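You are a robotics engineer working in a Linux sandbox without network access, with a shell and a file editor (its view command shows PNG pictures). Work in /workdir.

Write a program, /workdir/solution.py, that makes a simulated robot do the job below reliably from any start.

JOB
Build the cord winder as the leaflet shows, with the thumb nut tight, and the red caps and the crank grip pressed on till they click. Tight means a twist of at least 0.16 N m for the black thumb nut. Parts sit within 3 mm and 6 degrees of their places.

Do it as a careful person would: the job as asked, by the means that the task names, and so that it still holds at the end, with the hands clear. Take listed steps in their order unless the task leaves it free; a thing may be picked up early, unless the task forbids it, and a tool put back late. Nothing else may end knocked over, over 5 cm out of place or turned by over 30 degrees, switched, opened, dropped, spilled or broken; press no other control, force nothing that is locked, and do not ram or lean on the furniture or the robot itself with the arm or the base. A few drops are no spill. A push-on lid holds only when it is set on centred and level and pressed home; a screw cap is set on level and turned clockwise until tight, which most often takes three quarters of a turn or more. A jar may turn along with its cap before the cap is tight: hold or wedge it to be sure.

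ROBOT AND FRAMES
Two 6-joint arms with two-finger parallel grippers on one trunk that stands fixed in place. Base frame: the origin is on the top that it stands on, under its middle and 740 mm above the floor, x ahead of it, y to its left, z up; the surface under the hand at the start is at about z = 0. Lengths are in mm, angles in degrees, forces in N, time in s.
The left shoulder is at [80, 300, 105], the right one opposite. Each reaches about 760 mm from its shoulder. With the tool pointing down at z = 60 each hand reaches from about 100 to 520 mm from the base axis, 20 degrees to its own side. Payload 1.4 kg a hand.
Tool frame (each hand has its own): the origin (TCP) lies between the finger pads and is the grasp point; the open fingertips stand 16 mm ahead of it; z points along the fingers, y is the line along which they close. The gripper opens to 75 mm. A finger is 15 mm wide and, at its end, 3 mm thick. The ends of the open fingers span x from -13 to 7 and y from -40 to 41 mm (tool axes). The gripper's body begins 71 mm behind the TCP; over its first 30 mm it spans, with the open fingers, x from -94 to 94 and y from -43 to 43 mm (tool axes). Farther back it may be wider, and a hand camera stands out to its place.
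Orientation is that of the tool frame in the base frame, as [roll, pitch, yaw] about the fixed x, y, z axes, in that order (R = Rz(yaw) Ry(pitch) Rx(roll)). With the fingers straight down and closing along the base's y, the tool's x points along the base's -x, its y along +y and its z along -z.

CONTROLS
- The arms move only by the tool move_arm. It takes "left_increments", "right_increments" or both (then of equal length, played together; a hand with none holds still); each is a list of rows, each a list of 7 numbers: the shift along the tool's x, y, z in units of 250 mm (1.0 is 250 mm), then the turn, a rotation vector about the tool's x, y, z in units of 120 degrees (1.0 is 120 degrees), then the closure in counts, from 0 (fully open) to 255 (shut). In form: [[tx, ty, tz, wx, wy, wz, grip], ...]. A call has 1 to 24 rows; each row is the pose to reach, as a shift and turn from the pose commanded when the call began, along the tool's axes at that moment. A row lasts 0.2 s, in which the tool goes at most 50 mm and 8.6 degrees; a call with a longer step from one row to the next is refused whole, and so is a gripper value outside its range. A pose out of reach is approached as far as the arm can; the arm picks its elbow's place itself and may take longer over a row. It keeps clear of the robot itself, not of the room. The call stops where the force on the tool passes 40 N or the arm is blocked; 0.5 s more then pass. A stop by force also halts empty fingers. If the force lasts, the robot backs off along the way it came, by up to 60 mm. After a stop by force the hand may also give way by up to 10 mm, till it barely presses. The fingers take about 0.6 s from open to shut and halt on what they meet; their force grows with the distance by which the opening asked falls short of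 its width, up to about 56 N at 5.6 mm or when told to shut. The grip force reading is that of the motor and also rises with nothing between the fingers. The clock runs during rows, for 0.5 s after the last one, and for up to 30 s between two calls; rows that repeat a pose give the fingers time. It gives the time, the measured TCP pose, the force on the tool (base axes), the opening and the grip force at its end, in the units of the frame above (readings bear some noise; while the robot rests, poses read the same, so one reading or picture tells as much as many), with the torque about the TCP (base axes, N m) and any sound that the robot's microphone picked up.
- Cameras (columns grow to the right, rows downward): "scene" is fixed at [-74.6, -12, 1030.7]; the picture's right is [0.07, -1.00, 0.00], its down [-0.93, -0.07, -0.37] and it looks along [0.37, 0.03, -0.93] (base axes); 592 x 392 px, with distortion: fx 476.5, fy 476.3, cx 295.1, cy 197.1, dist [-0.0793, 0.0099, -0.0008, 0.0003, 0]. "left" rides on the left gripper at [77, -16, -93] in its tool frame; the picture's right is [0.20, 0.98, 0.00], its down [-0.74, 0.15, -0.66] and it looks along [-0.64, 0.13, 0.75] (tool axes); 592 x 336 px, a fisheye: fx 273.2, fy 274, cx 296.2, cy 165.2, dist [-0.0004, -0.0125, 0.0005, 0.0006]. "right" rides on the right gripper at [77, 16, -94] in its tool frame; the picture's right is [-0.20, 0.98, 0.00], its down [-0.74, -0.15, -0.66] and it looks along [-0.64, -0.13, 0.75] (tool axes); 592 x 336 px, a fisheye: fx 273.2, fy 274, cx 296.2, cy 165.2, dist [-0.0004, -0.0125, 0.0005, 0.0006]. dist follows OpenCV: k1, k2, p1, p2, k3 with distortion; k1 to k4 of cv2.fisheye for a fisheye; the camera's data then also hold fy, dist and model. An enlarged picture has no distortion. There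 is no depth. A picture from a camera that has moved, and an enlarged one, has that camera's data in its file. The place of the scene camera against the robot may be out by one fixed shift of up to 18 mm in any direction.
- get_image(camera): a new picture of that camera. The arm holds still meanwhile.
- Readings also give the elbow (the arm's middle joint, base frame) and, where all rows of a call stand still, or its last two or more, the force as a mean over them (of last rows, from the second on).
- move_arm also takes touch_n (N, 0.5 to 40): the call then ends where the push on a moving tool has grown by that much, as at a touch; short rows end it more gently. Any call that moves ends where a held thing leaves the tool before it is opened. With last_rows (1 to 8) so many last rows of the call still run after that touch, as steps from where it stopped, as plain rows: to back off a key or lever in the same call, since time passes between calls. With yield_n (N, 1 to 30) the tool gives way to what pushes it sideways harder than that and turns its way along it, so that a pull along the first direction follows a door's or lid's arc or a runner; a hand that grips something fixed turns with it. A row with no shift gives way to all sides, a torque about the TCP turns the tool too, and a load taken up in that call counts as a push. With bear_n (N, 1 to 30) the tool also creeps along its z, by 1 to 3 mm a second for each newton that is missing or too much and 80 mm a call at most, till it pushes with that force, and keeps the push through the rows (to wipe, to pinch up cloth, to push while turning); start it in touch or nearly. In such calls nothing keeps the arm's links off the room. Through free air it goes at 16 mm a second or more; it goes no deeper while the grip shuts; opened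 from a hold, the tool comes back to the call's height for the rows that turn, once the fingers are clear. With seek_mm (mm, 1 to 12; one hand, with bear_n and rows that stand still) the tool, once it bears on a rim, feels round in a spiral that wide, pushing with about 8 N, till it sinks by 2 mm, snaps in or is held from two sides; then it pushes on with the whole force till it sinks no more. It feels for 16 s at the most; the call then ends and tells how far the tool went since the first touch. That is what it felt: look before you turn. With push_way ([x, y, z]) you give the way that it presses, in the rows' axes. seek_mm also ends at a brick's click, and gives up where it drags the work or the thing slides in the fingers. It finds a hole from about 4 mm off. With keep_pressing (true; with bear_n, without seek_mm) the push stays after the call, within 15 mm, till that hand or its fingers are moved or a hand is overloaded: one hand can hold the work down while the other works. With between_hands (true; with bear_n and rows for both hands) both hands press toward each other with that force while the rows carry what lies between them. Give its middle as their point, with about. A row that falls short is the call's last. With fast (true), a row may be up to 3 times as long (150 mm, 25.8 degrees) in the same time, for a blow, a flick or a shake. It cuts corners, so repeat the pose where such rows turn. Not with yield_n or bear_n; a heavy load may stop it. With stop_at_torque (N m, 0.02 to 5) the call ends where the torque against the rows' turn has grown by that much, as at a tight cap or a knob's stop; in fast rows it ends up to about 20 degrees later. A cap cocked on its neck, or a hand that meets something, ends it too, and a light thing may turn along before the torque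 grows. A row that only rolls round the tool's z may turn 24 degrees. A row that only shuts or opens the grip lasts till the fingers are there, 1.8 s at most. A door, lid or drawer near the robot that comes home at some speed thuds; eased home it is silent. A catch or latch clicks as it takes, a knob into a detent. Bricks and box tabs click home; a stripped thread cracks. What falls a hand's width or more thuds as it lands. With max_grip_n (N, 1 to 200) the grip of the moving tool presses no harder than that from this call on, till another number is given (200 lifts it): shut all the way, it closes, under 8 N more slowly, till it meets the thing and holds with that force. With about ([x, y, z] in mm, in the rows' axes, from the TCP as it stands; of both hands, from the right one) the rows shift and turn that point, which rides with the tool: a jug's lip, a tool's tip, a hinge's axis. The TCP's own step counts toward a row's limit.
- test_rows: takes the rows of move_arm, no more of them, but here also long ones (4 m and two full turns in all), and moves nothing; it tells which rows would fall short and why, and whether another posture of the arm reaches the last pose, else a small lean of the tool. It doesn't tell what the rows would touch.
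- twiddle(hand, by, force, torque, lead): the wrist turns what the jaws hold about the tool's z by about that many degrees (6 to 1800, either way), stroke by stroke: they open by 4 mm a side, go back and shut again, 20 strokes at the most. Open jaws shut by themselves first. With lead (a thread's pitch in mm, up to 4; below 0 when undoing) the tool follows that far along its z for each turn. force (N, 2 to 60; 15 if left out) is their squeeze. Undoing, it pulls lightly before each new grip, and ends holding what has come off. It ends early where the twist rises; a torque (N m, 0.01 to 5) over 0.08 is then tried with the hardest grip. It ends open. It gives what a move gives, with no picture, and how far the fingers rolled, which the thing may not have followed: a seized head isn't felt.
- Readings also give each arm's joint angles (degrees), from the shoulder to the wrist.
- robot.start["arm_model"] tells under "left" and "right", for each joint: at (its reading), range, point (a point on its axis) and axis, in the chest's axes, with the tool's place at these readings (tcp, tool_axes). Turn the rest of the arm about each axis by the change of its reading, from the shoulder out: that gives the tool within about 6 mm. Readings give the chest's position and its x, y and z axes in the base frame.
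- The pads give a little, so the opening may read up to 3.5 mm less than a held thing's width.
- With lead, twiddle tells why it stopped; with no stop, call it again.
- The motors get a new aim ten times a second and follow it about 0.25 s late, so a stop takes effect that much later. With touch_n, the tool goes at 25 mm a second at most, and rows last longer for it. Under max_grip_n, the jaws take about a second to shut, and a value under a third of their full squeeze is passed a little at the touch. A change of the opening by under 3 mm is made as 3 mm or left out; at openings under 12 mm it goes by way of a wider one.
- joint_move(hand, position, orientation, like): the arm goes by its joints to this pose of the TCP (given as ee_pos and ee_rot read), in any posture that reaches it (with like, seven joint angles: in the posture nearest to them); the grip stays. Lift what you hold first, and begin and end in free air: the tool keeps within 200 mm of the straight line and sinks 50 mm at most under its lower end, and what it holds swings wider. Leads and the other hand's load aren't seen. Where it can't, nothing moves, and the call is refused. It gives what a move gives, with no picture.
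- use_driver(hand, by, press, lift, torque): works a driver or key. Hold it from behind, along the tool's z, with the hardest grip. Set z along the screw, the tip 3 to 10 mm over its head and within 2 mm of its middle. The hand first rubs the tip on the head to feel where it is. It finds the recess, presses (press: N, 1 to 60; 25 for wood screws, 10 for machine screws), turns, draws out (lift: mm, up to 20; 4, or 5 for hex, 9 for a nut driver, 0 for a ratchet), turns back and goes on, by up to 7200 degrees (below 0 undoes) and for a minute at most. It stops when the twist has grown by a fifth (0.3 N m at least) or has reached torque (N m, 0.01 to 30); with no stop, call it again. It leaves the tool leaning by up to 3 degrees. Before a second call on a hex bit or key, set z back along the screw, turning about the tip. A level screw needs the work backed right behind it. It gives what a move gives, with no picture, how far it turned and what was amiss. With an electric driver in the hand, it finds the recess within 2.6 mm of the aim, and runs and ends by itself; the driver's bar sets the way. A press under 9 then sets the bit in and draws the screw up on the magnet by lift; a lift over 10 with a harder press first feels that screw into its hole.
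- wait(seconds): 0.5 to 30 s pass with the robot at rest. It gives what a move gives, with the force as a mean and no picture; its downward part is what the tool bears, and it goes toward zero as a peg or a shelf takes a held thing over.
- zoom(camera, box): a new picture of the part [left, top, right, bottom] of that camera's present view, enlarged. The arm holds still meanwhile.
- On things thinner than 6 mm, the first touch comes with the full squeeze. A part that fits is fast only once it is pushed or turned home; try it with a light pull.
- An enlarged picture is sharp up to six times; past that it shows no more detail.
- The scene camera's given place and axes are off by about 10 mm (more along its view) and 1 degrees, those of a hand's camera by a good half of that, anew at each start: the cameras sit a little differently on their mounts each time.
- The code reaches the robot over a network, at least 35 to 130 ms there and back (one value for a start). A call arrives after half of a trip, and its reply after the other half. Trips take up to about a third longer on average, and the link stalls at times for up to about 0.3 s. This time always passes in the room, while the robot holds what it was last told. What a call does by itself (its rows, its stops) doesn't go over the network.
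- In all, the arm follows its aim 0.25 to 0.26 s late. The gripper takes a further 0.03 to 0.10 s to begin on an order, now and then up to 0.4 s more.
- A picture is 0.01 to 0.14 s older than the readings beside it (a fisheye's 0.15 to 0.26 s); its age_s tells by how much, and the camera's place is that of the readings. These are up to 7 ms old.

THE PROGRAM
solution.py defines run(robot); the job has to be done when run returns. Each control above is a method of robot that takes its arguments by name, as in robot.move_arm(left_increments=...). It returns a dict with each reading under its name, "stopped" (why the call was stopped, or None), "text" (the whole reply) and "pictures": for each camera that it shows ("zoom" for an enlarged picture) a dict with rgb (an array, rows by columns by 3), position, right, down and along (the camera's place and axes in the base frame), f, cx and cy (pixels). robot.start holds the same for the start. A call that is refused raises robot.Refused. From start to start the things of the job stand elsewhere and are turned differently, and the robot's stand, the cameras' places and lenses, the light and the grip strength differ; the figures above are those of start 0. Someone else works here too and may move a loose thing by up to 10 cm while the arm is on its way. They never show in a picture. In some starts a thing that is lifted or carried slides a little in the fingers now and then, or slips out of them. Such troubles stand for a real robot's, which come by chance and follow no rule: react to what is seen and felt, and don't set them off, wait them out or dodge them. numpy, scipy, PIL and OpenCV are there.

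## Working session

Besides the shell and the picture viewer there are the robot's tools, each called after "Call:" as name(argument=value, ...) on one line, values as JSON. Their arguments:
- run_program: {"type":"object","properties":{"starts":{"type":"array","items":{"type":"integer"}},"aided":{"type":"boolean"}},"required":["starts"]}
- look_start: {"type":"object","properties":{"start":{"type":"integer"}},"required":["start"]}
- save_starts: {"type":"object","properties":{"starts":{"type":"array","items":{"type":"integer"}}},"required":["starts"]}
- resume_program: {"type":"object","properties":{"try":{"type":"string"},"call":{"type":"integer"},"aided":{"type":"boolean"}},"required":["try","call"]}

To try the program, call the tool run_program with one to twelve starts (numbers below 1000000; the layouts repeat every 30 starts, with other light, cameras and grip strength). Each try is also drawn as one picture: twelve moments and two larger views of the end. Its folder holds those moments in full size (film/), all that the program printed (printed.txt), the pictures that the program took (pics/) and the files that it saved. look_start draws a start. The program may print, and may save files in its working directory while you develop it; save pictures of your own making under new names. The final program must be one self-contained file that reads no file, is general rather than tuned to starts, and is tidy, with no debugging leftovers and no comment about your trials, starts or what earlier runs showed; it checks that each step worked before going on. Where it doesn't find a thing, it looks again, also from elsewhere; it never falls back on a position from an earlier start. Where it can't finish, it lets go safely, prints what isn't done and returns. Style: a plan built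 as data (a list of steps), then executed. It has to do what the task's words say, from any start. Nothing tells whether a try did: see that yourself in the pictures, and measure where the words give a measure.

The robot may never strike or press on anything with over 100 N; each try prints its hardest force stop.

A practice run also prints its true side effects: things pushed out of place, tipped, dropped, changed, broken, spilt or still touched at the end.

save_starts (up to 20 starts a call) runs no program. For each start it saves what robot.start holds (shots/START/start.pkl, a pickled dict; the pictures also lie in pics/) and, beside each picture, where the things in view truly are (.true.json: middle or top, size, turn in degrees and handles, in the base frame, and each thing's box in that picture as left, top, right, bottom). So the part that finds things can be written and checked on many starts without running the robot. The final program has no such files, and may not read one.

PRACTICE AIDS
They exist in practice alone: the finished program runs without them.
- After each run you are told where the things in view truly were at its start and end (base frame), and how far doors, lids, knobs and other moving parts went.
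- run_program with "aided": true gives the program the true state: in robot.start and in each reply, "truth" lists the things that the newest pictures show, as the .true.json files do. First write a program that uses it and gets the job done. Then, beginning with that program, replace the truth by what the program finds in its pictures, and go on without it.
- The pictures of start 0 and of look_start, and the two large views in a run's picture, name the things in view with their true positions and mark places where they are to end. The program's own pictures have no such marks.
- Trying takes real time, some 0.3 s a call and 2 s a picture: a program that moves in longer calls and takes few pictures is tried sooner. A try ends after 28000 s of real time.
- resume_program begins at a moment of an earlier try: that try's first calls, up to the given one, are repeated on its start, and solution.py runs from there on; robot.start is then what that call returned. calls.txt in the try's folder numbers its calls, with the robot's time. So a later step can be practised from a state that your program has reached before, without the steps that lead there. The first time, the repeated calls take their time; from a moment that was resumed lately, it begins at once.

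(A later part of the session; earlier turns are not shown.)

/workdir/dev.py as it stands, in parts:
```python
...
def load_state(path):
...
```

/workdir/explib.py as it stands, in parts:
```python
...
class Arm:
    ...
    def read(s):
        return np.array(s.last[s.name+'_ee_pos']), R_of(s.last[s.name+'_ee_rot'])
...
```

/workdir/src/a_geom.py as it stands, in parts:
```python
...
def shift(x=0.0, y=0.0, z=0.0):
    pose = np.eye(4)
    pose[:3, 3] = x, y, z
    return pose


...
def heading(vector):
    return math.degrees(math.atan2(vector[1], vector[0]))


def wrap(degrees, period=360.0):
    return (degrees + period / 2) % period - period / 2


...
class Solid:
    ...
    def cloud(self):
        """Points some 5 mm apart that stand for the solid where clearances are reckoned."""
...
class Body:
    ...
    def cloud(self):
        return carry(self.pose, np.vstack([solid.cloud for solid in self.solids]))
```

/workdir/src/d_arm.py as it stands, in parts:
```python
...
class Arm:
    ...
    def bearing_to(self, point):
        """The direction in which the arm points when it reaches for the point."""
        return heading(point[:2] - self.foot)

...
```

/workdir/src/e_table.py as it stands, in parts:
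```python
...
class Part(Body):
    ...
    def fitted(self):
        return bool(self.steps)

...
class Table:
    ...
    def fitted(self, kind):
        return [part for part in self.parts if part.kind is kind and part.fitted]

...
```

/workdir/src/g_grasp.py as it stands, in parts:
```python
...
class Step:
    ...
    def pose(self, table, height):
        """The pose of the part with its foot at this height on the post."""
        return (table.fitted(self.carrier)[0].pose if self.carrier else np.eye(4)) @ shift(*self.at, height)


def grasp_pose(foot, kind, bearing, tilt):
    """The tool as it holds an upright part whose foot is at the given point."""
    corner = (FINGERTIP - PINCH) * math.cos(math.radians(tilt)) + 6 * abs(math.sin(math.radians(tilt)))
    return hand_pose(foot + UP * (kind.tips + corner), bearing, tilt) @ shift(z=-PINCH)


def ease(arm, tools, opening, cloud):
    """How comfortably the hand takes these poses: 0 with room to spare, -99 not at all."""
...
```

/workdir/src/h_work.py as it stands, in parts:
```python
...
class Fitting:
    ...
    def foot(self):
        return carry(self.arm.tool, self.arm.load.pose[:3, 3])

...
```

```bash
cd /workdir && cat src/e_table.py src/f_survey.py
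```

```text
# ------------------------------------------------------------------ what is on the table

class Part(Body):
    """A part of the kit; steps holds the steps of the plan that have been done with it."""

    def __init__(self, kind, pose):
        super().__init__(kind.solids, pose)
        self.kind, self.steps, self.merit = kind, [], 1.0

    @property
    def fitted(self):
        return bool(self.steps)

    @property
    def fallen(self):
        return self.kind is not self.kind.upright

    @property
    def middle(self):
        return carry(self.pose, (0, 0, self.kind.height / 2))


def about_shaft(degrees):
    return motion([0, 0, 0, 0, 0, math.radians(degrees)], np.r_[SHAFT, 0])


class Table:
    """The things that are known to be there."""

    def __init__(self):
        self.plate, self.leaflet, self.parts, self.hints = None, None, [], []

    def lose(self, part):
        """Forgets a part, but not where it was."""
        self.parts.remove(part)
        self.hints.append(part.pose[:3, 3])

    def missing(self):
        counts = [(kind, kind.count - sum(part.kind.upright is kind for part in self.parts)) for kind in KINDS]
        return [(kind, count) for kind, count in counts if count > 0]

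    def bodies(self, but=()):
        return [body for body in (self.plate, self.leaflet, *self.parts) if body and body not in but]

    def floors(self):
        """The flat pieces on which a part may have come to rest."""
        discs = [part for part in self.parts if part.kind.marks]
        return [Body(body.solids[:1], body.pose) for body in (TABLE_TOP, self.plate, *discs)]

    def loose(self, kind):
        return [part for part in self.parts if part.kind.upright is kind and not part.fitted]

    def fitted(self, kind):
        return [part for part in self.parts if part.kind is kind and part.fitted]

    def reel(self):
        """The fitted parts that turn together on the shaft."""
        return [part for kind in (ORANGE, PEG, YELLOW, GRIP) for part in self.fitted(kind)]

    def turn_reel(self, degrees):
        for part in self.reel():
            part.pose = about_shaft(degrees) @ part.pose

    def cloud(self, but=()):
        return np.vstack([np.empty((0, 3))] + [body.cloud() for body in self.bodies(but)])


# ------------------------------------------------------------------ finding a way

TRAVEL_FLOOR, TRAVEL_ROOM = 68.0, 14.0


def hand_bodies(arm, tool, opening):
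    return fingers(tool, opening) + fingers(tool, opening, WEBS) + [Body(arm.solids, tool)]


def clearance(arm, q, opening, cloud, load=None):
    """How near the hand at these joint angles, with a load (in the tool's frame), comes to the cloud."""
    tool = arm.tool_at(q)
    bodies = hand_bodies(arm, tool, opening) + ([load.moved(tool)] if load else [])
    bodies.append(Body([WRIST_MOTOR], arm.stand @ links(arm.side, q + arm.offsets)[3]))
    cloud = cloud[np.abs(cloud[:, :2] - tool[:2, 3]).max(1) < 230]
    room = FAR
    for body in bodies:
        lowest = min(carry(body.pose, solid.points)[:, 2].min() for solid in body.solids)
        points = carry(inverse(body.pose), cloud[cloud[:, 2] > lowest - FAR])
        room = min(room, *(solid.distance(points) for solid in body.solids))
    return room


def lowest_point(arm, q, opening, load=None):
    tool = arm.tool_at(q)
    return min(body.corners()[:, 2].min()
               for body in hand_bodies(arm, tool, opening) + ([load.moved(tool)] if load else []))


def leaning_out(arm, tool):
    """Joint angles for the tool, leaned outward as far as the wrist's range makes it necessary."""
    bearing = math.radians(arm.bearing_to(tool[:3, 3]))
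    axis = np.array([math.sin(bearing), -math.cos(bearing), 0])
    for extra in np.radians(np.arange(0, 50, 2)):
        q = arm.joints_for(motion(np.r_[0, 0, 0, axis * extra], tool[:3, 3]) @ tool)
        if joint_room(q) > 0:
            return q
    return None


def route(arm, goal, cloud):
    """Joint waypoints to the goal that keep clear of things: up, over and down, as low as will do."""
    start, end = arm.joints, arm.joints_for(goal)
    if joint_room(end) < -2:
        raise Trouble(f"the {arm.name} arm can't reach there")
    ends = [arm.tool, goal]
    rooms = [clearance(arm, q, arm.opening, cloud, arm.load) for q in (start, end)]
    rooms = [min(TRAVEL_ROOM, room - 3) if room > 0 else -FAR for room in rooms]

    def rise(tool, height):
        return [leaning_out(arm, shift(z=z - tool[2, 3]) @ tool)
                for z in np.linspace(tool[2, 3], height, int(max(height - tool[2, 3], 0) / 20 + 1.9))[1:]]

    def shortfall(q, wanted):
        return wanted - clearance(arm, q, arm.opening, cloud, arm.load)

    best = None
    for height in np.arange(min(tool[2, 3] for tool in ends), 290, 20):
        up, down = rise(ends[0], height), rise(ends[1], height)
        if any(q is None for q in up + down):
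            break
        first, last = ([start] + up)[-1], ([end] + down)[-1]
        over = [first] + arm.between(first, last, 15.0)
        faults = [shortfall(q, rooms[0]) for q in up] + [shortfall(q, rooms[1]) for q in down]
        for q in over:
            way = [np.linalg.norm(arm.tool_at(q)[:2, 3] - tool[:2, 3]) for tool in ends]
            wanted = min(TRAVEL_ROOM, *(max(room, 3) + 0.2 * far for room, far in zip(rooms, way)))
            faults.append(shortfall(q, wanted) + FAR * (shortfall(q, 0) > 0))
            if min(way) > 25:
                faults.append(TRAVEL_FLOOR - lowest_point(arm, q, arm.opening, arm.load))
        if best is None or max(faults) < best[0]:
            best = max(faults), up + ([end] + down)[::-1]
        if best[0] <= 0:
            break
    if best is None or best[0] > TRAVEL_ROOM - 5:
        raise Trouble(f"there is no free way for the {arm.name} arm")
    return best[1]


def travel(arm, table, goal):
    arm.set_calibration(arm.calibration)
    arm.follow(route(arm, goal, table.cloud()), pace=22.0 if arm.load else 38.0)


def lookout(arm, point, swing, tilt, height):
    """A pose within reach, as near to the wanted one as can be, with the point in view below the fingertips."""
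    changes = [(more, up) for more in range(-45, 31, 3) for up in range(-60, 31, 10) if height + up >= 120]
    for more, up in sorted(changes, key=lambda change: abs(change[0]) + abs(change[1]) / 2):
        tool = hand_pose((0, 0, height + up), arm.bearing_to(np.array(point)) + swing, tilt + more)
        camera = (tool @ arm.mount)[:3, 3]
        sight = tool[:3, :3] @ unit(np.array([-0.42, arm.side * 0.1, 1]))
        tool = shift(*(np.array(point) - camera - sight * (point[2] - camera[2]) / sight[2])) @ tool
        if sight[2] < -0.3 and joint_room(arm.joints_for(tool)) > 1 and arm.reach_to(tool[:3, 3]) > 165:
            return tool
    raise Trouble(f"the {arm.name} arm can't get a view of that place")


# ------------------------------------------------------------------ calibrating an arm on the plate

WIDE_BOX = (128, 0, 464, 336)
# Where to look for the plate (robot's frame, for the left arm), and the views of it that fix the
# arm's calibration: (swing, tilt, height).
PLATE_GUESSES = [(330, -30), (330, 120), (330, -170), (220, 0)]
PLATE_VIEWS = [(0, 22, 185), (-35, 25, 185), (35, 25, 185), (0, 42, 175), (15, 30, 235), (-15, 12, 175)]


def spot_plate(view):
    """The plate's rough pose in a view that shows most of it, else None."""
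    seen = view.cover(view.hand, 6) == 0
    evidence = (seen * (view.colour("plate") * (1 - view.colour("green")) - 0.4)).astype(np.float32)
    cells = np.stack(np.meshgrid(np.arange(-100, 101) * 4.0, np.arange(-100, 101) * 4.0, [18.0]), -1)[:, :, 0]
    best = (0.25, None)
    for yaw in range(-90, 90, 4):
        frame = shift(300) @ spin(2, yaw)
        pixels = view.project(carry(frame, cells))
        score = cv2.blur(sample(evidence, pixels) * view.shows(pixels), (33, 65), borderType=cv2.BORDER_CONSTANT)
        if score.max() > best[0]:
            row, column = np.unravel_index(score.argmax(), score.shape)
            best = score.max(), frame @ shift(*cells[row, column, :2])
    return best[1]


def fit_plate(view, pose, spread, colour_windows):
    fit = Fit([(view, [Body(PLATE, pose)], view.hand)], pose[:3, 3], spread, colour_windows)
    return fit, fit.move @ pose


def solve_arm(arm, sights):
    """Calibrates the arm so that the cameras' poses agree with the sights of the plate.

    A sight holds joint angles, the camera's pose as seen from the plate and that pose's weight.
    """
    def misfit(values):
        arm.set_calibration(values)
        errors = [weight @ step_of(arm.tool_at(q) @ arm.mount @ inverse(camera), camera[:3, 3])
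                  for q, camera, weight in sights]
        return np.r_[np.ravel(errors), (values - usual) / CALIBRATION_SPREAD]

    usual = np.r_[arm.calibration[:2], 0, arm.calibration[3], np.zeros(13)]
    arm.set_calibration(least_squares(misfit, arm.calibration, loss="soft_l1", max_nfev=30).x)


def sight_of(q, view, fit, pose):
    """What a fit of the plate tells about the camera that took the view."""
    lever = np.eye(6)
    lever[:3, 3:] = np.cross(view.camera[:3, 3] - pose[:3, 3], np.eye(3))
    lever = np.kron(np.eye(2), pose[:3, :3].T) @ lever
    doubt = lever @ np.linalg.inv(fit.information / 20 + 1e-6 * np.eye(6)) @ lever.T
    doubt += np.diag(np.r_[[0.8] * 3, np.radians([0.15] * 3)] ** 2)
    return q, inverse(pose) @ view.camera, np.linalg.inv(np.linalg.cholesky(doubt))


def find_plate(arm, swing):
    """Ties the arm's frame to the plate by a view that leaves no doubt about which way round it lies."""
    arm.set_calibration(np.zeros(len(CALIBRATION_SPREAD)))
    for x, y in PLATE_GUESSES:
        place = x, y * arm.side
        for more in (0, 15, -15):
            travel(arm, Table(), lookout(arm, (*place, 15), (swing + more) * arm.side, 35, 195))
            view = arm.view(WIDE_BOX)
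            pose = spot_plate(view)
            if pose is None:
                break
            fits = [fit_plate(view, pose @ spin(2, turn), [25, 25, 20, 5, 5, 6], (40, 30, 22, 15, 10, 7, 5))
                    for turn in (0, 180)]
            (rival, _), (fit, pose) = sorted(fits, key=lambda pair: pair[0].quality)
            dbg('find plate', arm.name, '%.2f %.2f' % (fit.quality, rival.quality), pose[:3, 3])
            if fit.quality > max(0.5, rival.quality + 0.15):
                sight = sight_of(arm.joints, view, fit, pose)
                arm.set_calibration(np.r_[pose[:2, 3], 0, heading(pose[:2, 0]), np.zeros(13)])
                solve_arm(arm, [sight])
                return [(arm.joints, view)], [sight]
            place = pose[:2, 3]
    raise Trouble(f"the {arm.name} camera doesn't find the base plate")


def retaken(arm, q, view):
    """The view with its camera and hand where the arm's present calibration puts them."""
    move = arm.tool_at(q) @ arm.mount @ inverse(view.camera)
    view.camera, view.hand = move @ view.camera, [body.moved(move) for body in view.hand]
    return view


def view_plate(arm, table, shots, sights):
    """Adds views of the plate from several sides to the shots, and calibrates the arm as it goes."""
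    for swing, tilt, height in PLATE_VIEWS:
        travel(arm, table, lookout(arm, (0, 0, 20), swing * arm.side, tilt, height))
        view = arm.view_of(table.plate.corners(), 20)
        shots.append((arm.joints, view))
        fit, pose = fit_plate(view, np.eye(4), [10, 10, 10, 2, 2, 2], (30, 20, 14, 9, 6))
        if fit.quality > 0.45:
            sights.append(sight_of(arm.joints, view, fit, pose))
            solve_arm(arm, sights)
    return shots


def reconcile(arm, shots):
    """Calibrates the arm on all the shots together; tells whether enough of them agree."""
    fits = [(q, view, *fit_plate(retaken(arm, q, view), np.eye(4), [1, 1, 1, 0.2, 0.2, 0.2], (6,)))
            for q, view in shots]
    sights = [sight_of(*entry) for entry in fits if entry[2].quality > 0.55]
    dbg('plate q', np.array([entry[2].quality for entry in fits]))
    if len(sights) >= 4:
        solve_arm(arm, sights)
    return len(sights) >= 4


def calibrate_arm(arm, table):
    """Finds where the arm stands from the plate and how far its joints are off; gives the views."""
    table.plate = Body(PLATE, np.eye(4))
    for swing in (0, 20, -20):
        shots = view_plate(arm, table, *find_plate(arm, swing))
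        if all(reconcile(arm, shots) for _ in range(2)):
            return [retaken(arm, q, view) for q, view in shots]
    raise Trouble(f"the {arm.name} arm's views of the plate don't agree")


# ------------------------------------------------------------------ finding the leaflet and the parts

def find_leaflet(views, table):
    """The leaflet, from the places where its white margin is brighter than what lies around it."""
    half = LEAFLET_WIDTH / 2
    edge = np.array([(0, y, 0) for y in np.linspace(4 - half, half - 4, 14)]
                    + [(0, side * half, z) for side in (1, -1) for z in range(8, 80, 12)])
    outward = np.where(edge[:, 2:] > 0, np.sign(edge) * [0, 1, 0], -UP)
    probes = carry(LEAFLET_LEAN, edge + outward * np.array([-4, 5, 16])[:, None, None])
    covers = [view.cover(view.hand + [table.plate], 3) for view in views]

    def best_of(xs, ys, yaw):
        places = np.array([(x, y, 0) for x in xs for y in ys])
        points = carry(spin(2, yaw), probes) + places[:, None, None]
        total, seen = 0.0, 1.0
        for view, cover in zip(views, covers):
            pixels = view.project(points)
            level = np.log(sample(view.image[..., 1], pixels) + 4)
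            weight = ((sample(cover, pixels) == 0) & view.shows(pixels)).all(1)
            total += weight * np.clip((level[:, 0] - level[:, 1:].max(1)) / 0.15, -0.3, 1)
            seen += weight
        scores = (total / seen).mean(1)
        return scores.max(), *places[scores.argmax(), :2], yaw

    _, x, y, yaw = max(best_of(range(160, 340, 6), range(-220, 221, 8), yaw) for yaw in range(-9, 10, 3))
    score, x, y, yaw = max(best_of(x + np.arange(-8, 9, 2), y + np.arange(-12, 13, 3), yaw + more)
                           for more in range(-2, 3))
    dbg('leaflet', score, x, y, yaw)
    return Body(LEAFLET, shift(x, y) @ spin(2, yaw)) if score > 0.25 else None


def turned_to_marks(view, kind, pose, others):
    """The pose of a disc, turned about its axis so that studs, holes and pin lie where its face has blots."""
    face = view.cover([Body(kind.solids[:1], pose @ np.diag([0.95, 0.95, 1, 1]))]) > view.cover(others, 3)
    if not face.any():
        return pose
    shade = np.log(view.image[..., 0] + 4)
    blots = np.maximum(1 - view.colour(kind.colour), ramp(np.median(shade[face]) - shade, 0.35, 0.7))
    blots = cv2.GaussianBlur(np.where(face, blots, 0.15).astype(np.float32), (0, 0), 0.8 * view.scale(pose[:3, 3]))
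    points = np.array([0.7 * corner + 0.3 * mark.centre for mark in kind.marks
                       for corner in mark.points[::len(mark.points) // 12]])
    points[:, 2] = np.maximum(points[:, 2], DISC_TOP)
    turns = np.arange(-180, 180)
    pixels = view.project(np.array([carry(pose @ spin(2, turn), points) for turn in turns]))
    scores = np.where(view.shows(pixels), sample(blots, pixels), 0.15).mean(1) - 0.03 * (np.abs(turns) > 20)
    return pose @ spin(2, turns[scores.argmax()])


def rising(bodies, level):
    """Those pieces of the bodies that rise above the level."""
    pieces = [Body([solid], body.pose) for body in bodies for solid in body.solids]
    return [piece for piece in pieces if piece.corners()[:, 2].max() > level + 2]


def likeness(view, part, others):
    """How fully the part's colour fills its place in the view without spilling over its outline."""
    own, band = view.cover([part]), max(2, round(3 * view.scale(part.middle)))
    free = view.cover(rising(others, part.pose[2, 3]), 2) == 0
    inside, outside = free & (own > 0), free & (view.cover([part], band) > view.cover([part], 1))
    colour = view.colour(part.kind.colour)
    return colour[inside].sum() / (inside.sum() + 20) - colour[outside].sum() / (outside.sum() + 20)


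def fit_resting(view, part, others, reach):
    """The part where it rests according to the view, within reach of where it was thought to be."""
    others = view.near(part, others + view.hand, reach)
    pose = search(view, [part], others, part.middle, reach, True) @ part.pose
    part = Part(part.kind, turned_to_marks(view, part.kind, pose, others) if part.kind.marks else pose)
    turn = 3 if part.kind.marks or part.kind.lying else 0.01
    scale = view.scale(part.middle)
    fit = Fit([(view, [part], others)], part.middle, [5, 5, 1, 0.01, 0.01, turn],
              narrowing(scale * max(3, part.kind.radius / 9)) + [4], narrowing(1.2 * scale) + [4, 3, 2.5])
    part = Part(part.kind, fit.move @ part.pose)
    part.merit = fit.quality * likeness(view, part, others)
    return part


FAIR_MERIT = 0.22


def recognise(views, postures, place, others):
    """The part near the place, in that one of the postures which the clearest views bear out best."""
    views = sorted(views, key=lambda view: -view.clarity(Part(postures[0], shift(*place)), others))[:3]
    parts = [fit_resting(view, Part(posture, shift(*place) @ spin(2, yaw)), others, 25)
             for posture in postures for yaw in range(0, 360, 20 if posture.lying else 360)
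             for view in views[:1 if posture.lying else 3]]
    return max(parts, key=lambda part: part.merit - 0.1 * part.fallen)


def find_parts(views, postures, floor, known, count):
    """Up to count parts of one kind that the views show on the floor, beside the known bodies."""
    kind, low, high = postures[0], floor.corners().min(0), floor.corners().max(0)
    places = np.stack(np.meshgrid(np.arange(low[0], high[0], 3), np.arange(low[1], high[1], 3), high[2]), -1)[:, :, 0]
    cells = places + UP * np.mean([posture.solids[0].centre[2] for posture in postures])
    pixels = [view.project(cells) for view in views]
    weights = [view.shows(at) * view.scale(cells) for view, at in zip(views, pixels)]
    colours = [sample(view.colour(kind.colour), at) for view, at in zip(views, pixels)]

    def mask(bodies):
        for view, at, weight in zip(views, pixels, weights):
            weight *= 1 - sample(view.cover(bodies + view.hand, 4), at)

    mask(rising(known, high[2]))
    found, untried, size = [], floor.covers(places).astype(float), int(kind.radius / 2)
    for _ in range(count + 7):
        votes = sum(weight * colour for weight, colour in zip(weights, colours)) / (sum(weights) + 0.8)
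        votes = (cv2.blur(votes, (size, size)) - cv2.blur(votes, (3 * size, 3 * size))) * untried
        cell = np.unravel_index(votes.argmax(), votes.shape)
        if votes[cell] < 0.12 or len(found) == count:
            break
        part = recognise(views, postures, places[cell], known + found)
        dbg(kind.name, round(votes[cell], 2), places[cell], part.pose[:2, 3], round(part.merit, 2), part.fallen * ('lying %.0f' % heading(part.pose[:2, 0]) if part.kind.lying else 'upside down'))
        untried *= np.linalg.norm(places - places[cell], axis=2) > kind.radius
        if part.merit > FAIR_MERIT + 0.1 * (part.fallen or high[2] > 0):
            found.append(part)
            mask([part])
    for view in views:
        view.maps.clear()
    return found


# Places to look at for loose parts (for the left arm): x, y and the hand's tilt.
LOOKOUTS = [(130, 120, 30), (150, 240, 25), (130, 370, 20), (-70, 320, 5)]
MIRROR_Y = 60.0


def park(arm, table):
    goal = shift(*arm.foot) @ spin(2, 25 * arm.side) @ hand_pose((215, 0, 175), 0, 10)
    if np.linalg.norm(arm.tool[:3, 3] - goal[:3, 3]) > 25:
        travel(arm, table, goal)


def make_room(arms, table, arm):
    for other in arms:
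        if other is not arm:
            park(other, table)


def lookouts(arm):
    return [(np.array([x, y if arm.side > 0 else MIRROR_Y - y, 0]), tilt) for x, y, tilt in LOOKOUTS]


def look_around(arm, table):
    views = []
    for point, tilt in lookouts(arm):
        travel(arm, table, lookout(arm, point, 0, tilt, 180))
        views.append(arm.view(WIDE_BOX))
    park(arm, table)
    return views


def find_missing(arms, table):
    """Looks for the parts whose place isn't known: where they were last, then all over the table."""
    looks = [(min(arms, key=lambda arm: arm.reach_to(point)), point, swing, 25)
             for swing in (0, 35, -35) for point in table.hints]
    near_first = sorted(arms, key=lambda arm: sum(arm.reach_to(point) for point in table.hints))
    looks += [(arm, point, swing, tilt) for swing in (0, 30) for arm in near_first for point, tilt in lookouts(arm)]
    views = []
    for arm, point, swing, tilt in looks:
        if not table.missing():
            table.hints = []
            return
        try:
            make_room(arms, table, arm)
            travel(arm, table, lookout(arm, point, swing, tilt, 180))
        except Trouble:
            continue
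        arm.set_opening(0)
        views = views[-2:] + [arm.view(WIDE_BOX)]
        for floor in table.floors():
            for kind, count in table.missing():
                table.parts += find_parts(views, kind.postures, floor, table.bodies(), count)


# Poses (for the left arm) in which a camera is calibrated on the fingers: the place, the bearing and the tilt.
FINGER_POSES = [((300, 380, 150), 25, 8), ((240, 420, 170), 45, 5), ((330, 300, 190), 0, 15)]


def calibrate_camera(arm, table):
    for (x, y, z), bearing, tilt in FINGER_POSES:
        travel(arm, table, hand_pose((x, y * arm.side, z), bearing * arm.side, tilt))
        if arm.calibrate_camera():
            return
    raise Trouble(f"the {arm.name} camera doesn't show the fingers where they should be")


def survey(arms, table):
    views = []
    for arm in arms:
        calibrate_camera(arm, table)
    for arm in arms:
        arm.set_opening(0)
        views += calibrate_arm(arm, table) + look_around(arm, table)
        dbg(arm.name, arm.calibration)
    table.leaflet = find_leaflet(views, table)
    for kind in KINDS:
        table.parts += find_parts(views, [kind], TABLE_TOP, table.bodies(), kind.count)
    find_missing(arms, table)
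```

```bash
cd /workdir && cat runs/039_*/out.txt | grep "SEATED blue" | awk '{print $8}' | sort -n | awk '{a[NR]=$1} END{print NR, a[1],a[2],a[3],a[5],a[int(NR*.1)],a[int(NR*.25)],a[int(NR*.5)]}'; cat runs/039_*/out.txt | grep "SEATED blue" | awk '{print $9}' | sort -n | uniq -c | awk '{printf "%s:%s ",$2,$1}'; echo; for f in runs/0[23]*/out.txt; do grep -A1 "PLUNGE blue" $f | grep -c RESTS; done | awk '{s+=$1} END{print "rests",s}'; cat runs/0[23]*/out.txt | grep "PLUNGE blue" | grep -vc BLOCKED;  grep -A40 "STEP blue peg 6" runs/039_start120/out.txt | cut -c1-170; ls runs/039_start120
```

```text
189 0.59 0.61 0.62 0.65 0.68 0.76 0.81
-0.7:4 -0.6:1 -0.5:7 -0.4:12 -0.3:23 -0.2:29 -0.1:39 +0.0:10 +0.1:15 +0.2:13 +0.3:4 +0.4:7 +0.5:5 +0.6:2 +0.7:1 -0.0:17 
rests 6
424
[361 462] STEP blue peg 6 left [198.07 359.49] tilt 20 bearings -0 -93 rating -1.1
[364 467] sight blue peg [ 0.11 -0.8   2.02] merit 0.77 q 0.90
[366 469] sight blue peg [-1.39 -0.71  2.84] merit 0.57 q 0.70
[368 472] closed 18.9 [-0.34 -0.55 -0.03]
[370 474] held q 0.94 change [-0.54 -0.31  0.26] [-0.1   0.14  0.08] at [10.33  0.12 42.13] lean 0.6 w 18.9
[373 482] held q 0.77 change [ 0.02 -0.13  0.12] [-0.06 -0.   -0.2 ] at [10.36 -0.   42.25] lean 0.7 w 18.9
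[373 482] fixture q 0.80 n 331 [-1.14 -1.05 -0.12] [-0.03  0.11 -0.19]
[373 482]    reel q 0.89 [-0.22 -0.1   0.07] [ 0.04 -0.21 -0.66] rough 1
[375 484] held q 0.86 change [-0.06 -0.06 -0.03] [-0.11 -0.01 -0.38] at [10.3  -0.06 42.22] lean 0.1 w 18.9
[375 484] fixture q 0.76 n 364 [ 0.22 -0.11  0.17] [0.09 0.17 0.11]
[375 484]    reel q 0.90 [-0.53  0.21  0.26] [-0.12 -0.13 -0.01] rough 0
[375 484] miss [-1.04  0.56] gap 6.7
[377 486] held q 0.83 change [-0.04 -0.02  0.03] [-0.09 -0.02 -0.31] at [10.26 -0.08 42.26] lean 0.2 w 18.9
[377 486] fixture q 0.80 n 359 [0.84 0.56 0.05] [0.34 0.08 0.08]
[377 486]    reel q 0.90 [-0.49 -0.04 -0.02] [-0.27 -0.15 -0.07] rough 0
[377 486] miss [-0.82  0.73] gap 6.4
[379 489] held q 0.87 change [-0.01  0.    0.03] [-0.02 -0.01 -0.16] at [10.26 -0.08 42.29] lean 0.2 w 18.9
[379 489] fixture q 0.79 n 361 [1.   0.32 0.06] [0.16 0.15 0.08]
[379 489]    reel q 0.92 [-0.49  0.07  0.1 ] [-0.17 -0.14  0.06] rough 0
[379 489] miss [0.98 0.3 ] gap 6.5
[381 491] held q 0.87 change [-0.04 -0.   -0.06] [-0.   -0.01 -0.12] at [10.22 -0.09 42.23] lean 0.2 w 18.9
[381 491] fixture q 0.76 n 366 [-0.56 -0.95  0.14] [ 0.21  0.2  -0.2 ]
[381 491]    reel q 0.90 [-0.52  0.09  0.13] [-0.2  -0.15 -0.01] rough 0
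[381 491] miss [-0.03 -0.45] gap 6.5
[382 494] PLUNGE blue peg 6 23.5 [ 0.58  1.26 -9.87] F [-0.3, 0.9, 0.6] 
[383 495] lowered to seat+3.5: +0.6 [ 0.29 -0.17] F [2.4, -1.9, 1.1] w 18.9
[387 500] fixture q 0.84 n 403 [ 0.61 -0.14  0.13] [-0.03  0.06  0.02]
[387 500]    reel q 0.85 [-0.4   0.33  0.49] [-0.07 -0.17 -0.45] rough 0
[387 500] SEATED blue peg 6 q 0.90 -0.1
[389 502] fixture q 0.83 n 382 [ 0.27 -0.68 -0.67] [ 0.01 -0.11 -0.12]
[389 502]    reel q 0.88 [-0.36 -0.11  0.1 ] [-0.09  0.07  0.85] rough -1
[389 502] SEATED blue peg 1 q 0.79 -0.3
[389 502] SEATED blue peg 2 q 0.78 -0.1
[389 502] SEATED blue peg 3 q 0.86 -0.2
[389 502] SEATED blue peg 4 q 0.82 +0.7
[389 502] SEATED blue peg 5 q 0.77 -0.0
[389 502] state 12 saved at call 389
[390 502] STEP yellow disc right [ -58.82 -251.35] tilt 20 bearings -3 59 rating -1.3
[394 509] sight yellow disc [ 1.45 -0.22  1.71] merit 0.81 q 0.84
[396 511] sight yellow disc [-0.18  0.23  1.12] merit 0.79 q 0.85
[398 514] closed 29.2 [-0.68  0.49 -0.08]
calls.txt
events.pkl
film
film.png
fits.pkl
out.txt
pics
printed.txt
rec.pkl
solution.py
state_00.pkl
state_01.pkl
state_02.pkl
state_03.pkl
state_04.pkl
state_05.pkl
state_06.pkl
state_07.pkl
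state_08.pkl
state_09.pkl
state_10.pkl
state_11.pkl
state_12.pkl
state_13.pkl
state_14.pkl
state_15.pkl
state_16.pkl
```

```bash
cd /workdir && cat src/c_vision.py | sed -n 1,299p
```

```text
# ------------------------------------------------------------------ pictures

def ramp(values, zero, one):
    return np.clip((values - zero) / (one - zero), 0, 1)


# How much a pixel looks like each colour, from the logarithms of its red and blue over its
# green and of its brightness, all against the grey of the table.
COLOURS = {
    "red": lambda r, b, v: ramp(r, 0.4, 0.9) * ramp(b, -0.6, -0.35),
    "orange": lambda r, b, v: ramp(r, 0.25, 0.4) * ramp(b, -0.4, -0.75),
    "yellow": lambda r, b, v: ramp(r, 0.42, 0.3) * ramp(r, -0.25, -0.1) * ramp(b, -0.45, -0.9),
    "blue": lambda r, b, v: ramp(b, 0.2, 0.45) * ramp(r, -0.1, -0.3),
    "green": lambda r, b, v: ramp(r, -0.45, -0.7) * ramp(b, -0.33, -0.5),
    "plate": lambda r, b, v: ramp(r, -0.1, -0.24) * ramp(b, 0.1, 0.0) * ramp(b, -0.65, -0.45),
    "white": lambda r, b, v: ramp(v, 0.04, 0.16) * ramp(np.hypot(r, b), 0.3, 0.2),
    "grey": lambda r, b, v: ramp(v, -0.15, -0.35) * ramp(v, -1.7, -1.3) * ramp(np.hypot(r, b), 0.3, 0.18),
    "black": lambda r, b, v: ramp(v, -0.6, -1.0) * ramp(np.hypot(r, b), 0.4, 0.25),
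}


def table_grey(rgb):
    """The logarithm of the table's colour in a picture that shows much of it."""
    logs = np.log(rgb[::4, ::4].reshape(-1, 3) + 4.0)
    plain = logs[(np.ptp(logs, axis=1) < 0.3) & (logs[:, 1] > math.log(70))]
    return np.median(plain, axis=0)


def sample(image, pixels):
    """The image at an array of (column, row) places."""
    flat = np.nan_to_num(pixels.reshape(-1, 2)).astype(np.float32)
    padded = np.resize(flat, (len(flat) // 512 + 1, 512, 2))
    values = cv2.remap(image, padded, None, cv2.INTER_LINEAR, borderMode=cv2.BORDER_REPLICATE)
    return values.reshape(-1, *image.shape[2:])[:len(flat)].reshape(pixels.shape[:-1] + image.shape[2:])


class View:
    """An enlarged picture, the pose of its camera and the bodies of the hand that carries it."""

    def __init__(self, picture, camera, hand, grey):
        self.image = cv2.GaussianBlur(picture["rgb"].astype(np.float32), (0, 0), 0.8)
        self.focal, self.middle = picture["f"], np.array([picture["cx"], picture["cy"]])
        self.size = np.array(self.image.shape[1::-1])
        self.camera, self.hand, self.grey, self.maps = camera, hand, grey, {}

    def local(self, points):
        return (points - self.camera[:3, 3]) @ self.camera[:3, :3]

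    def project(self, points):
        local = self.local(points)
        return self.focal * local[..., :2] / np.maximum(local[..., 2:], 1e-3) + self.middle

    def rays(self, pixels):
        flat = (np.atleast_2d(pixels) - self.middle) / self.focal
        return unit(np.c_[flat, np.ones(len(flat))] @ self.camera[:3, :3].T)

    def shows(self, pixels, border=0):
        return np.all((pixels > border) & (pixels < self.size - 1 - border), axis=-1)

    def scale(self, points):
        """Pixels to a millimetre at these points; none behind the camera."""
        depth = self.local(points)[..., 2]
        return self.focal / np.maximum(depth, 20) * (depth > 20)

    def near(self, body, others, reach=10.0):
        """Those of the others that may lie before or behind the body, or within reach of that."""
        def box(corners, margin):
            pixels = self.project(corners)
            return pixels.min(0) - margin, pixels.max(0) + margin

        low, high = box(body.corners(), reach * self.scale(body.pose[:3, 3]))
        boxes = [box(other.corners(), 0) for other in others]
        return [other for other, (first, last) in zip(others, boxes) if np.all((first < high) & (last > low))]

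    def clarity(self, body, others):
        """How well the view shows the body: its scale, lessened by what is hidden or out of the picture."""
        points = body.cloud()
        points = points[::len(points) // 60 + 1]
        pixels = self.project(points)
        if not self.shows(pixels).any():
            return 0.0
        reach = self.cast(self.near(body, others + self.hand), pixels)[0]
        seen = self.shows(pixels, 4) & (reach > np.linalg.norm(points - self.camera[:3, 3], axis=1) - 3)
        return self.scale(points).mean() * seen.mean() ** 4

    def colour(self, name):
        """For each pixel, how much it looks like the named colour (0 to 1)."""
        if name not in self.maps:
            logs = np.log(self.image + 4) - self.grey
            red, blue, value = logs[..., 0] - logs[..., 1], logs[..., 2] - logs[..., 1], logs[..., 1]
            if name in ("white", "grey"):
                value = value - self.shade(value, np.hypot(red, blue))
            self.maps[name] = COLOURS[name](red, blue, value).astype(np.float32)
        return self.maps[name]

    def shade(self, value, tint):
        """The slowly changing brightness of the bare table."""
        bare = ((tint < 0.1) & (value > -0.45) & (value < 0.2))[::8, ::8].astype(np.float32)
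        width = max(6.0, self.focal / 80)
        total = cv2.GaussianBlur(bare * value[::8, ::8].astype(np.float32), (0, 0), width)
        return cv2.resize(total / (cv2.GaussianBlur(bare, (0, 0), width) + 0.02), tuple(self.size))

    def cover(self, bodies, grow=0):
        """A mask of the pixels that the bodies take up."""
        mask = np.zeros(self.image.shape[:2], np.uint8)
        for body in bodies:
            for solid in body.solids:
                points = carry(body.pose, solid.points)
                points = points[self.local(points)[:, 2] > 5]
                if len(points) > 2:
                    corners = np.clip(self.project(points), -20000, 20000).round().astype(np.int32)
                    cv2.fillConvexPoly(mask, cv2.convexHull(corners), 1)
        return cv2.dilate(mask, np.ones((2 * grow + 1, 2 * grow + 1), np.uint8))

    def cast(self, bodies, pixels):
        """For each pixel, the distance to the first solid behind it and that solid's number."""
        rays = self.rays(pixels)
        reach, owner, number = np.full(len(rays), np.inf), np.full(len(rays), -1), 0
        for body in bodies:
            origin, turned = carry(inverse(body.pose), self.camera[:3, 3]), rays @ body.pose[:3, :3]
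            for solid in body.solids:
                run = solid.entry(origin, turned) - (2.5 if solid.colour == "hole" else 0)
                owner[run < reach] = number
                reach = np.minimum(reach, run)
                number += 1
        return reach, owner


class Outline:
    """Places on the edges of the targets that a view should show, with their outward normals."""

    def __init__(self, view, targets, others, gap=4.0):
        solids = [(body, solid) for body in targets + others for solid in body.solids]
        own = sum(len(body.solids) for body in targets)
        rows = np.vstack([np.empty((0, 7))] + [self.trace(view, body, solid, number, gap)
                                               for number, (body, solid) in enumerate(solids[:own])
                                               if solid.colour])
        rows = rows[view.shows(view.project(rows[:, :3]), 4) & (view.local(rows[:, :3])[:, 2] > 10)]
        pixels, normals = view.project(rows[:, :3]), rows[:, 3:5]
        reach, owner = view.cast(targets + others, np.vstack([pixels - normals, pixels + 2 * normals]))
        colours = np.array([solid.colour or "" for _, solid in solids] + ["none"])
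        inner, outer = colours[owner].reshape(2, -1)
        behind = reach[len(rows):] - np.linalg.norm(rows[:, :3] - view.camera[:3, 3], axis=1)
        crease = (rows[:, 6] > 0) & (owner[len(rows):] == rows[:, 5])
        border = (behind > 2) | ((inner != outer) & (behind > -3) & (owner[len(rows):] < own))
        keep = (owner[:len(rows)] == rows[:, 5]) & (crease | ((rows[:, 6] == 0) & border))
        self.points, self.normals, self.pixels = rows[keep, :3], normals[keep], pixels[keep]
        self.solid, self.inner, self.outer = rows[keep, 5].astype(int), inner[keep], outer[keep]

    @staticmethod
    def trace(view, body, solid, number, gap):
        eye = carry(inverse(body.pose), view.camera[:3, 3])
        facing = (solid.faces[:, :3] @ eye + solid.faces[:, 3] > 0)[solid.edge_faces]
        crease = facing.all(1)
        chosen = np.flatnonzero((facing[:, 0] != facing[:, 1]) | (crease & solid.creased))
        first, second = solid.points[solid.edges[chosen].T]
        across = np.cross(unit(first - eye), unit(second - eye))
        lengths = view.focal * np.linalg.norm(across, axis=1)
        starts = np.r_[0, np.cumsum(lengths)]
        marks = np.arange(gap / 2, starts[-1], gap)
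        edge = np.searchsorted(starts, marks) - 1
        along = (marks - starts[edge]) / lengths[edge]
        points = first[edge] + (second - first)[edge] * along[:, None]
        outward = across[edge] * np.sign(np.sum(across[edge] * (points - solid.centre), axis=1))[:, None]
        normals = unit((outward @ body.pose[:3, :3].T @ view.camera[:3, :3])[:, :2])
        return np.c_[carry(body.pose, points), normals, np.full(len(marks), number), crease[chosen][edge]]

    def profiles(self, image, steps):
        """The image along each normal, averaged a little along the edge."""
        lines = self.pixels[:, None] + self.normals[:, None] * steps[:, None]
        tangents = (self.normals[:, ::-1] * [-1, 1])[:, None]
        return sum(sample(image, lines + tangents * side) for side in (-1.5, 0, 1.5)) / 3

    def offsets(self, view, window, by_colour):
        """How far out the picture's edge lies at each place, and whether one was found there."""
        pitch = max(0.5, window / 12)
        steps = np.arange(-round(window / pitch) - 2, round(window / pitch) + 3) * pitch
        if by_colour:
            strength = np.zeros((len(self.pixels), len(steps) - 4))
            for name in set(self.inner) & set(COLOURS):
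                chosen = (self.inner == name) & (self.outer != name)
                level = self.profiles(view.colour(name), steps)[chosen]
                strength[chosen] = level[:, :-4] - level[:, 4:]
            least = 0.2
        else:
            level = self.profiles(view.image, steps)
            strength = np.linalg.norm(level[:, 4:] - level[:, :-4], axis=2)
            least = 3.0 + 0.02 * level.mean(axis=(1, 2))
        steps = steps[2:-2]
        before, at, after = strength[:, :-2], strength[:, 1:-1], strength[:, 2:]
        merit = np.where((at >= before) & (at > after), at * np.exp(-(steps[1:-1] / window) ** 2), 0)
        best = np.arange(len(merit)), merit.argmax(1)
        bend = np.minimum(before[best] - 2 * at[best] + after[best], -1e-6)
        fine = np.clip(0.5 * (before[best] - after[best]) / bend, -0.5, 0.5)
        return steps[1:-1][best[1]] + fine * pitch, (merit[best] > 0) & (at[best] > least)

    def gradients(self, view):
        """Pixels along each normal for a millimetre's shift of its place."""
        local = view.local(self.points)
        away = -np.sum(self.normals * local[:, :2], axis=1) / local[:, 2]
        return (view.focal / local[:, 2:] * np.c_[self.normals, away]) @ view.camera[:3, :3].T


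def narrowing(widest):
    """Windows for the rounds of a fit, from the widest down to a few pixels."""
    return [widest * 0.64 ** k for k in range(8) if widest * 0.64 ** k > 4]


# How much larger or smaller than its model a solid may look at close range.
SLACK = 0.15


class Fit:
    """The rigid move that brings targets onto their edges in one or more views.

    shots: (view, targets, others) each; spread: how far the move about centre may go (mm for
    the shift, degrees for the turn); windows: pixels searched in each round, first by colour
    and then by contrast; axes: a pose along whose axes the spread is given; slack: how much
    larger or smaller than its model each solid may look (mm).
    """

    def __init__(self, shots, centre, spread, colour_windows=(), windows=(5, 4, 3, 2.5, 2, 2), axes=np.eye(4),
                 slack=0.01):
        self.centre, self.move = centre, np.eye(4)
        turned = np.kron(np.eye(2), axes[:3, :3])
        prior = turned @ np.diag(1 / np.r_[spread[:3], np.radians(spread[3:])] ** 2) @ turned.T
        rounds = [(window, True) for window in colour_windows] + [(window, False) for window in windows]
        for window, by_colour in rounds:
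            slopes, offsets, found, noise = self.measure(shots, window, by_colour)
            step, pull = np.zeros((2, slopes.shape[1]))
            stiffness = np.eye(len(step)) / slack ** 2
            stiffness[:6, :6], pull[:6] = prior, prior @ step_of(self.move, centre)
            for limit in window * np.array([1.2, 0.9, 0.7]):
                misfit = offsets - slopes @ step
                weights = found * np.clip(1 - (misfit / limit) ** 2, 0, 1) ** 2 / noise ** 2
                information = slopes.T @ (slopes * weights[:, None])
                step = np.linalg.solve(information + stiffness, slopes.T @ (weights * offsets) - pull)
            self.move = motion(step[:6], carry(self.move, centre)) @ self.move
        self.information, self.count = information[:6, :6], len(found)
        self.matched = found & (np.abs(offsets - slopes @ step) < 1.2 * noise)
        self.quality = self.matched.sum() / (self.count + 5.0)

    def measure(self, shots, window, by_colour):
        columns = []
        for view, targets, others in shots:
            outline = Outline(view, [body.moved(self.move) for body in targets], others)
            gradients = outline.gradients(view)
            scales = np.linalg.norm(gradients, axis=1)
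            growth = np.eye(sum(len(body.solids) for body in targets))[outline.solid] * scales[:, None]
            slopes = np.c_[gradients, np.cross(outline.points - carry(self.move, self.centre), gradients), growth]
            noise = np.hypot(0.3 * window, 0.06 * scales)
            columns.append((slopes, *outline.offsets(view, window, by_colour), noise))
        return [np.concatenate(column) for column in zip(*columns)]


def search(view, targets, others, centre, reach, level):
    """The shift, within reach, at which the targets best match the view in edges and colour.

    With level the shift is horizontal, else square to the line of sight.
    """
    outline = Outline(view, targets, others)
    if len(outline.pixels) < 12:
        return np.eye(4)
    scale = view.focal / view.local(centre)[2]
    coarse = max(1, round(np.ptp(outline.pixels, axis=0).max() / 60))
    half = int(reach * scale / coarse) + 1

    def shrunk(image):
        image = image[:view.size[1] // coarse * coarse, :view.size[0] // coarse * coarse]
        return cv2.resize(image, None, fx=1 / coarse, fy=1 / coarse, interpolation=cv2.INTER_AREA)

    hidden = shrunk(view.cover(view.hand, coarse).astype(np.float32)) > 0

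    def total(image, pixels):
        image = cv2.copyMakeBorder(np.where(hidden, 0.3, image), *[half + 4] * 4, cv2.BORDER_CONSTANT, value=0.3)
        cells = np.round((pixels + 0.5) / coarse - 0.5).astype(int) + 4
        return sum(image[y:y + 2 * half + 1, x:x + 2 * half + 1] for x, y in cells)

    logs = shrunk(np.log(view.image + 12))
    across, down = cv2.Sobel(logs, -1, 1, 0) / 8, cv2.Sobel(logs, -1, 0, 1) / 8
    slopes = [np.linalg.norm(math.cos(angle) * across + math.sin(angle) * down, axis=2)
              for angle in np.arange(6) * math.pi / 6]
    facing = np.round(np.arctan2(outline.normals[:, 1], outline.normals[:, 0]) * 6 / math.pi).astype(int) % 6
    score = np.zeros((2 * half + 1, 2 * half + 1))
    for k in range(6):
        edges = np.tanh(np.maximum(slopes[k] - 0.7 * slopes[k - 3], 0) / 0.06)
        score += total(edges + cv2.dilate(edges, np.ones((3, 3))), outline.pixels[facing == k])
    for name in set(outline.inner) & set(COLOURS):
        chosen = (outline.inner == name) & (outline.outer != name)
        colour, inward = shrunk(view.colour(name)), 2.5 * coarse * outline.normals[chosen]
        score += 1.5 * total(colour, outline.pixels[chosen] - inward)
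        score += total(1 - colour, outline.pixels[chosen] + inward)
    row, column = np.unravel_index(score.argmax(), score.shape)
    ray = view.rays(view.project(centre) + coarse * np.array([column - half, row - half]))[0]
    offset = centre - view.camera[:3, 3]
    run = offset[2] / min(ray[2], -0.05) if level else np.linalg.norm(offset)
    return shift(*(run * ray - offset))
```

```bash
cd /workdir && cat dev.py | head -60; cat > t30.py <<'EOF'
exec(open('/workdir/dev.py').read())
arms,table=load_state('runs/039_start120/state_12.pkl')
for a in arms: a.unfolded=lambda j:True
import time
for OP in (62,):
  for peg in table.fitted(PEG):
    step=peg.steps[0]; cloud=table.cloud([peg]); foot=step.pose(table,step.seat+19)[:3,3]
    for arm in arms:
        own=arm.bearing_to(foot); row=[]
        for sw in range(-90,91,15):
            r=max((ease(arm,[shift(z=up)@grasp_pose(foot,PEG,own+sw,t) for up in (0,35)],OP,cloud),t) for t in (7,14,20,27,34))
            row.append('%3.0f/%2d'%r)
        print(step.name,arm.name[0],'%4.0f'%wrap(heading(foot[:2]-SHAFT)-own),' '.join(row))
EOF
python3 t30.py
```

```text
import glob,pickle,json,sys,time,os
for _f in sorted(glob.glob('/workdir/src/*.py')): exec(compile(open(_f).read(),_f,'exec'))
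from PIL import Image
_ALL = KINDS + [p for k in KINDS for p in k.postures[1:]]
np.set_printoptions(precision=2,suppress=True,linewidth=200)
def draw(v,o=None,m=None,size=None):
    im=np.clip(v.image,0,255).astype(np.uint8).copy()
    if o is not None:
        for k,u in enumerate(o.pixels): cv2.circle(im,tuple(np.round(u*16).astype(int)),14,(255,0,255) if m is None or m[k] else (0,255,255),-1,cv2.LINE_AA,4)
    im=im[::-1,::-1].copy()
    return im if size is None else cv2.resize(im,(size,size),interpolation=cv2.INTER_AREA)
def drawfit(F,shots,size=None):
    out=[];k=0
    for (v,_,_),o in zip(shots,F.outlines): out.append(draw(v,o,F.matched[k:k+len(o.pixels)],size)); k+=len(o.pixels)
    return out
def sheet(ims,cols=4,path='/workdir/tmp/a.png'):
    ims=list(ims)
    while len(ims)%cols: ims.append(ims[0]*0)
    Image.fromarray(np.vstack([np.hstack(ims[k:k+cols]) for k in range(0,len(ims),cols)])).save(path)
class Fake:
    def __init__(s,start): s.start=pickle.load(open(f'/workdir/shots/{start}/start.pkl','rb')); s.queue=[]
    def move_arm(s,**k): return s.queue[0]['read']
    def zoom(s,**k): return {'pictures':{'zoom':s.queue.pop(0)['pic']}}
def records(run):
    out=[]
    with open(glob.glob(f'/workdir/runs/{run}*/rec.pkl')[0],'rb') as f:
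        while True:
            try: out.append(pickle.load(f))
            except EOFError: return out
def decode(r):
    r=dict(r)
    if r.get('pictures'): r['pictures']={k:{**p,'rgb':cv2.imdecode(np.frombuffer(p['rgb'],np.uint8),1) if isinstance(p['rgb'],bytes) else p['rgb']} for k,p in r['pictures'].items()}
    return r
class End(BaseException): pass
class Replay:
    class Refused(Exception): pass
    def __init__(s,run,stop=None): s.rec=records(run); s.start=s.rec[0][2]; s.n=0; s.t=0; s.stop=stop or len(s.rec)-1; s.truth=None
    def __getattr__(s,name):
        def call(**kw):
            if s.n>=s.stop: raise End()
            s.n+=1; nm,k,r=s.rec[s.n]
            if nm!=name: print('replay diverges at',s.n,nm,name); raise End()
            s.t=r.get('t',s.t); return decode(r)
        return call
def dbg(*a): print(*a)
def loadviews(s,D=[]):
    if not D: D.append(pickle.load(open('/workdir/tmp/views.pkl','rb')))
    return [View(pic,cam,fingers(tool,0)+[Body(PALM,tool)],grey) for n,q,pic,cam,tool,grey in D[0][s]['views']]
def _step(move, centre):
    s = step_of(move, centre); return '%s %s' % (s[:3], np.degrees(s[3:]))
class Dummy:
    def test_rows(s,**k): return {'text':''}
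def load_state(path):
    S=pickle.load(open(path,'rb')); arms=[]; table=Table(); robot=Dummy()
    for name,d in zip(SIDES,S['arms']):
        robot.start={**d['reply'],'pictures':{name:{**d['lens'],'rgb':np.full(d['lens']['rgb'],128,np.uint8)}}}
        a=Arm(robot,name); a.__dict__.update({k:v for k,v in d.items() if k!='lens'}); a.set_mount(a.mount); a.set_calibration(a.calibration); arms.append(a)
    table.plate=Body(PLATE,np.eye(4)); table.leaflet=Body(LEAFLET,S['leaflet']) if S['leaflet'] is not None else None
    for k,pose,fitted in S['parts']:
        p=Part(_ALL[k],pose); p.steps=[PLAN[t] for t in fitted] if isinstance(fitted,list) else [PLAN[0]]*fitted; table.parts.append(p)
blue peg 1 l   18 -99/34 -99/34  -9/34 -99/34  -2/14  -0/20  -3/14   0/20  -3/14  -1/20  -1/20 -99/34 -99/34
blue peg 1 r  -70 -99/34  -4/27  -1/20  -2/14  -1/20  -2/14 -99/34  -6/34  -7/34  -9/34  -3/34  -3/34 -99/34
blue peg 2 l  -35 -99/34 -99/34  -2/20  -2/20   0/14  -3/14  -0/20  -2/14 -99/34  -8/34  -7/20  -8/34 -99/34
blue peg 2 r -131  -3/ 7  -4/14 -99/34  -7/34  -6/34  -8/34  -3/34  -2/27  -0/34   0/34  -1/34  -0/34 -99/34
blue peg 3 l   74 -99/34  -1/27  -4/34 -10/34  -7/34  -7/27 -99/34  -2/ 7  -1/20  -1/20  -4/14   0/27 -99/34
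blue peg 3 r  -15 -99/34 -99/34  -4/20  -1/20  -3/20   0/27  -4/20  -1/20  -1/20 -99/34 -99/34 -99/34 -99/34
blue peg 4 l  -92  -2/ 7  -4/20  -1/20  -2/14  -0/ 7 -99/34  -5/27  -7/34  -6/34  -4/27  -0/34  -1/34  -4/ 7
blue peg 4 r  161 -99/34  -5/34  -3/27  -0/34  -1/34  -0/34  -0/34  -1/27  -3/34  -9/34  -7/34  -5/34 -99/34
blue peg 5 l  136 -99/34  -1/27  -1/34   0/34  -1/34  -1/27  -4/34  -8/34  -6/34  -5/27 -99/34  -2/ 7  -2/14
blue peg 5 r   39 -99/34 -99/34  -6/34  -6/34 -99/34  -2/14  -1/20  -1/14  -3/20  -1/20  -3/27 -99/34 -99/34
blue peg 6 l -156  -6/ 7  -8/34  -7/27  -8/34  -3/34  -3/27  -0/34  -1/34  -1/34  -0/34  -2/27  -3/34 -99/34
blue peg 6 r   96 -99/34  -1/34  -0/34  -3/27  -3/34  -8/34  -7/20  -8/34  -7/ 7  -1/14  -0/20  -3/27 -99/34
```

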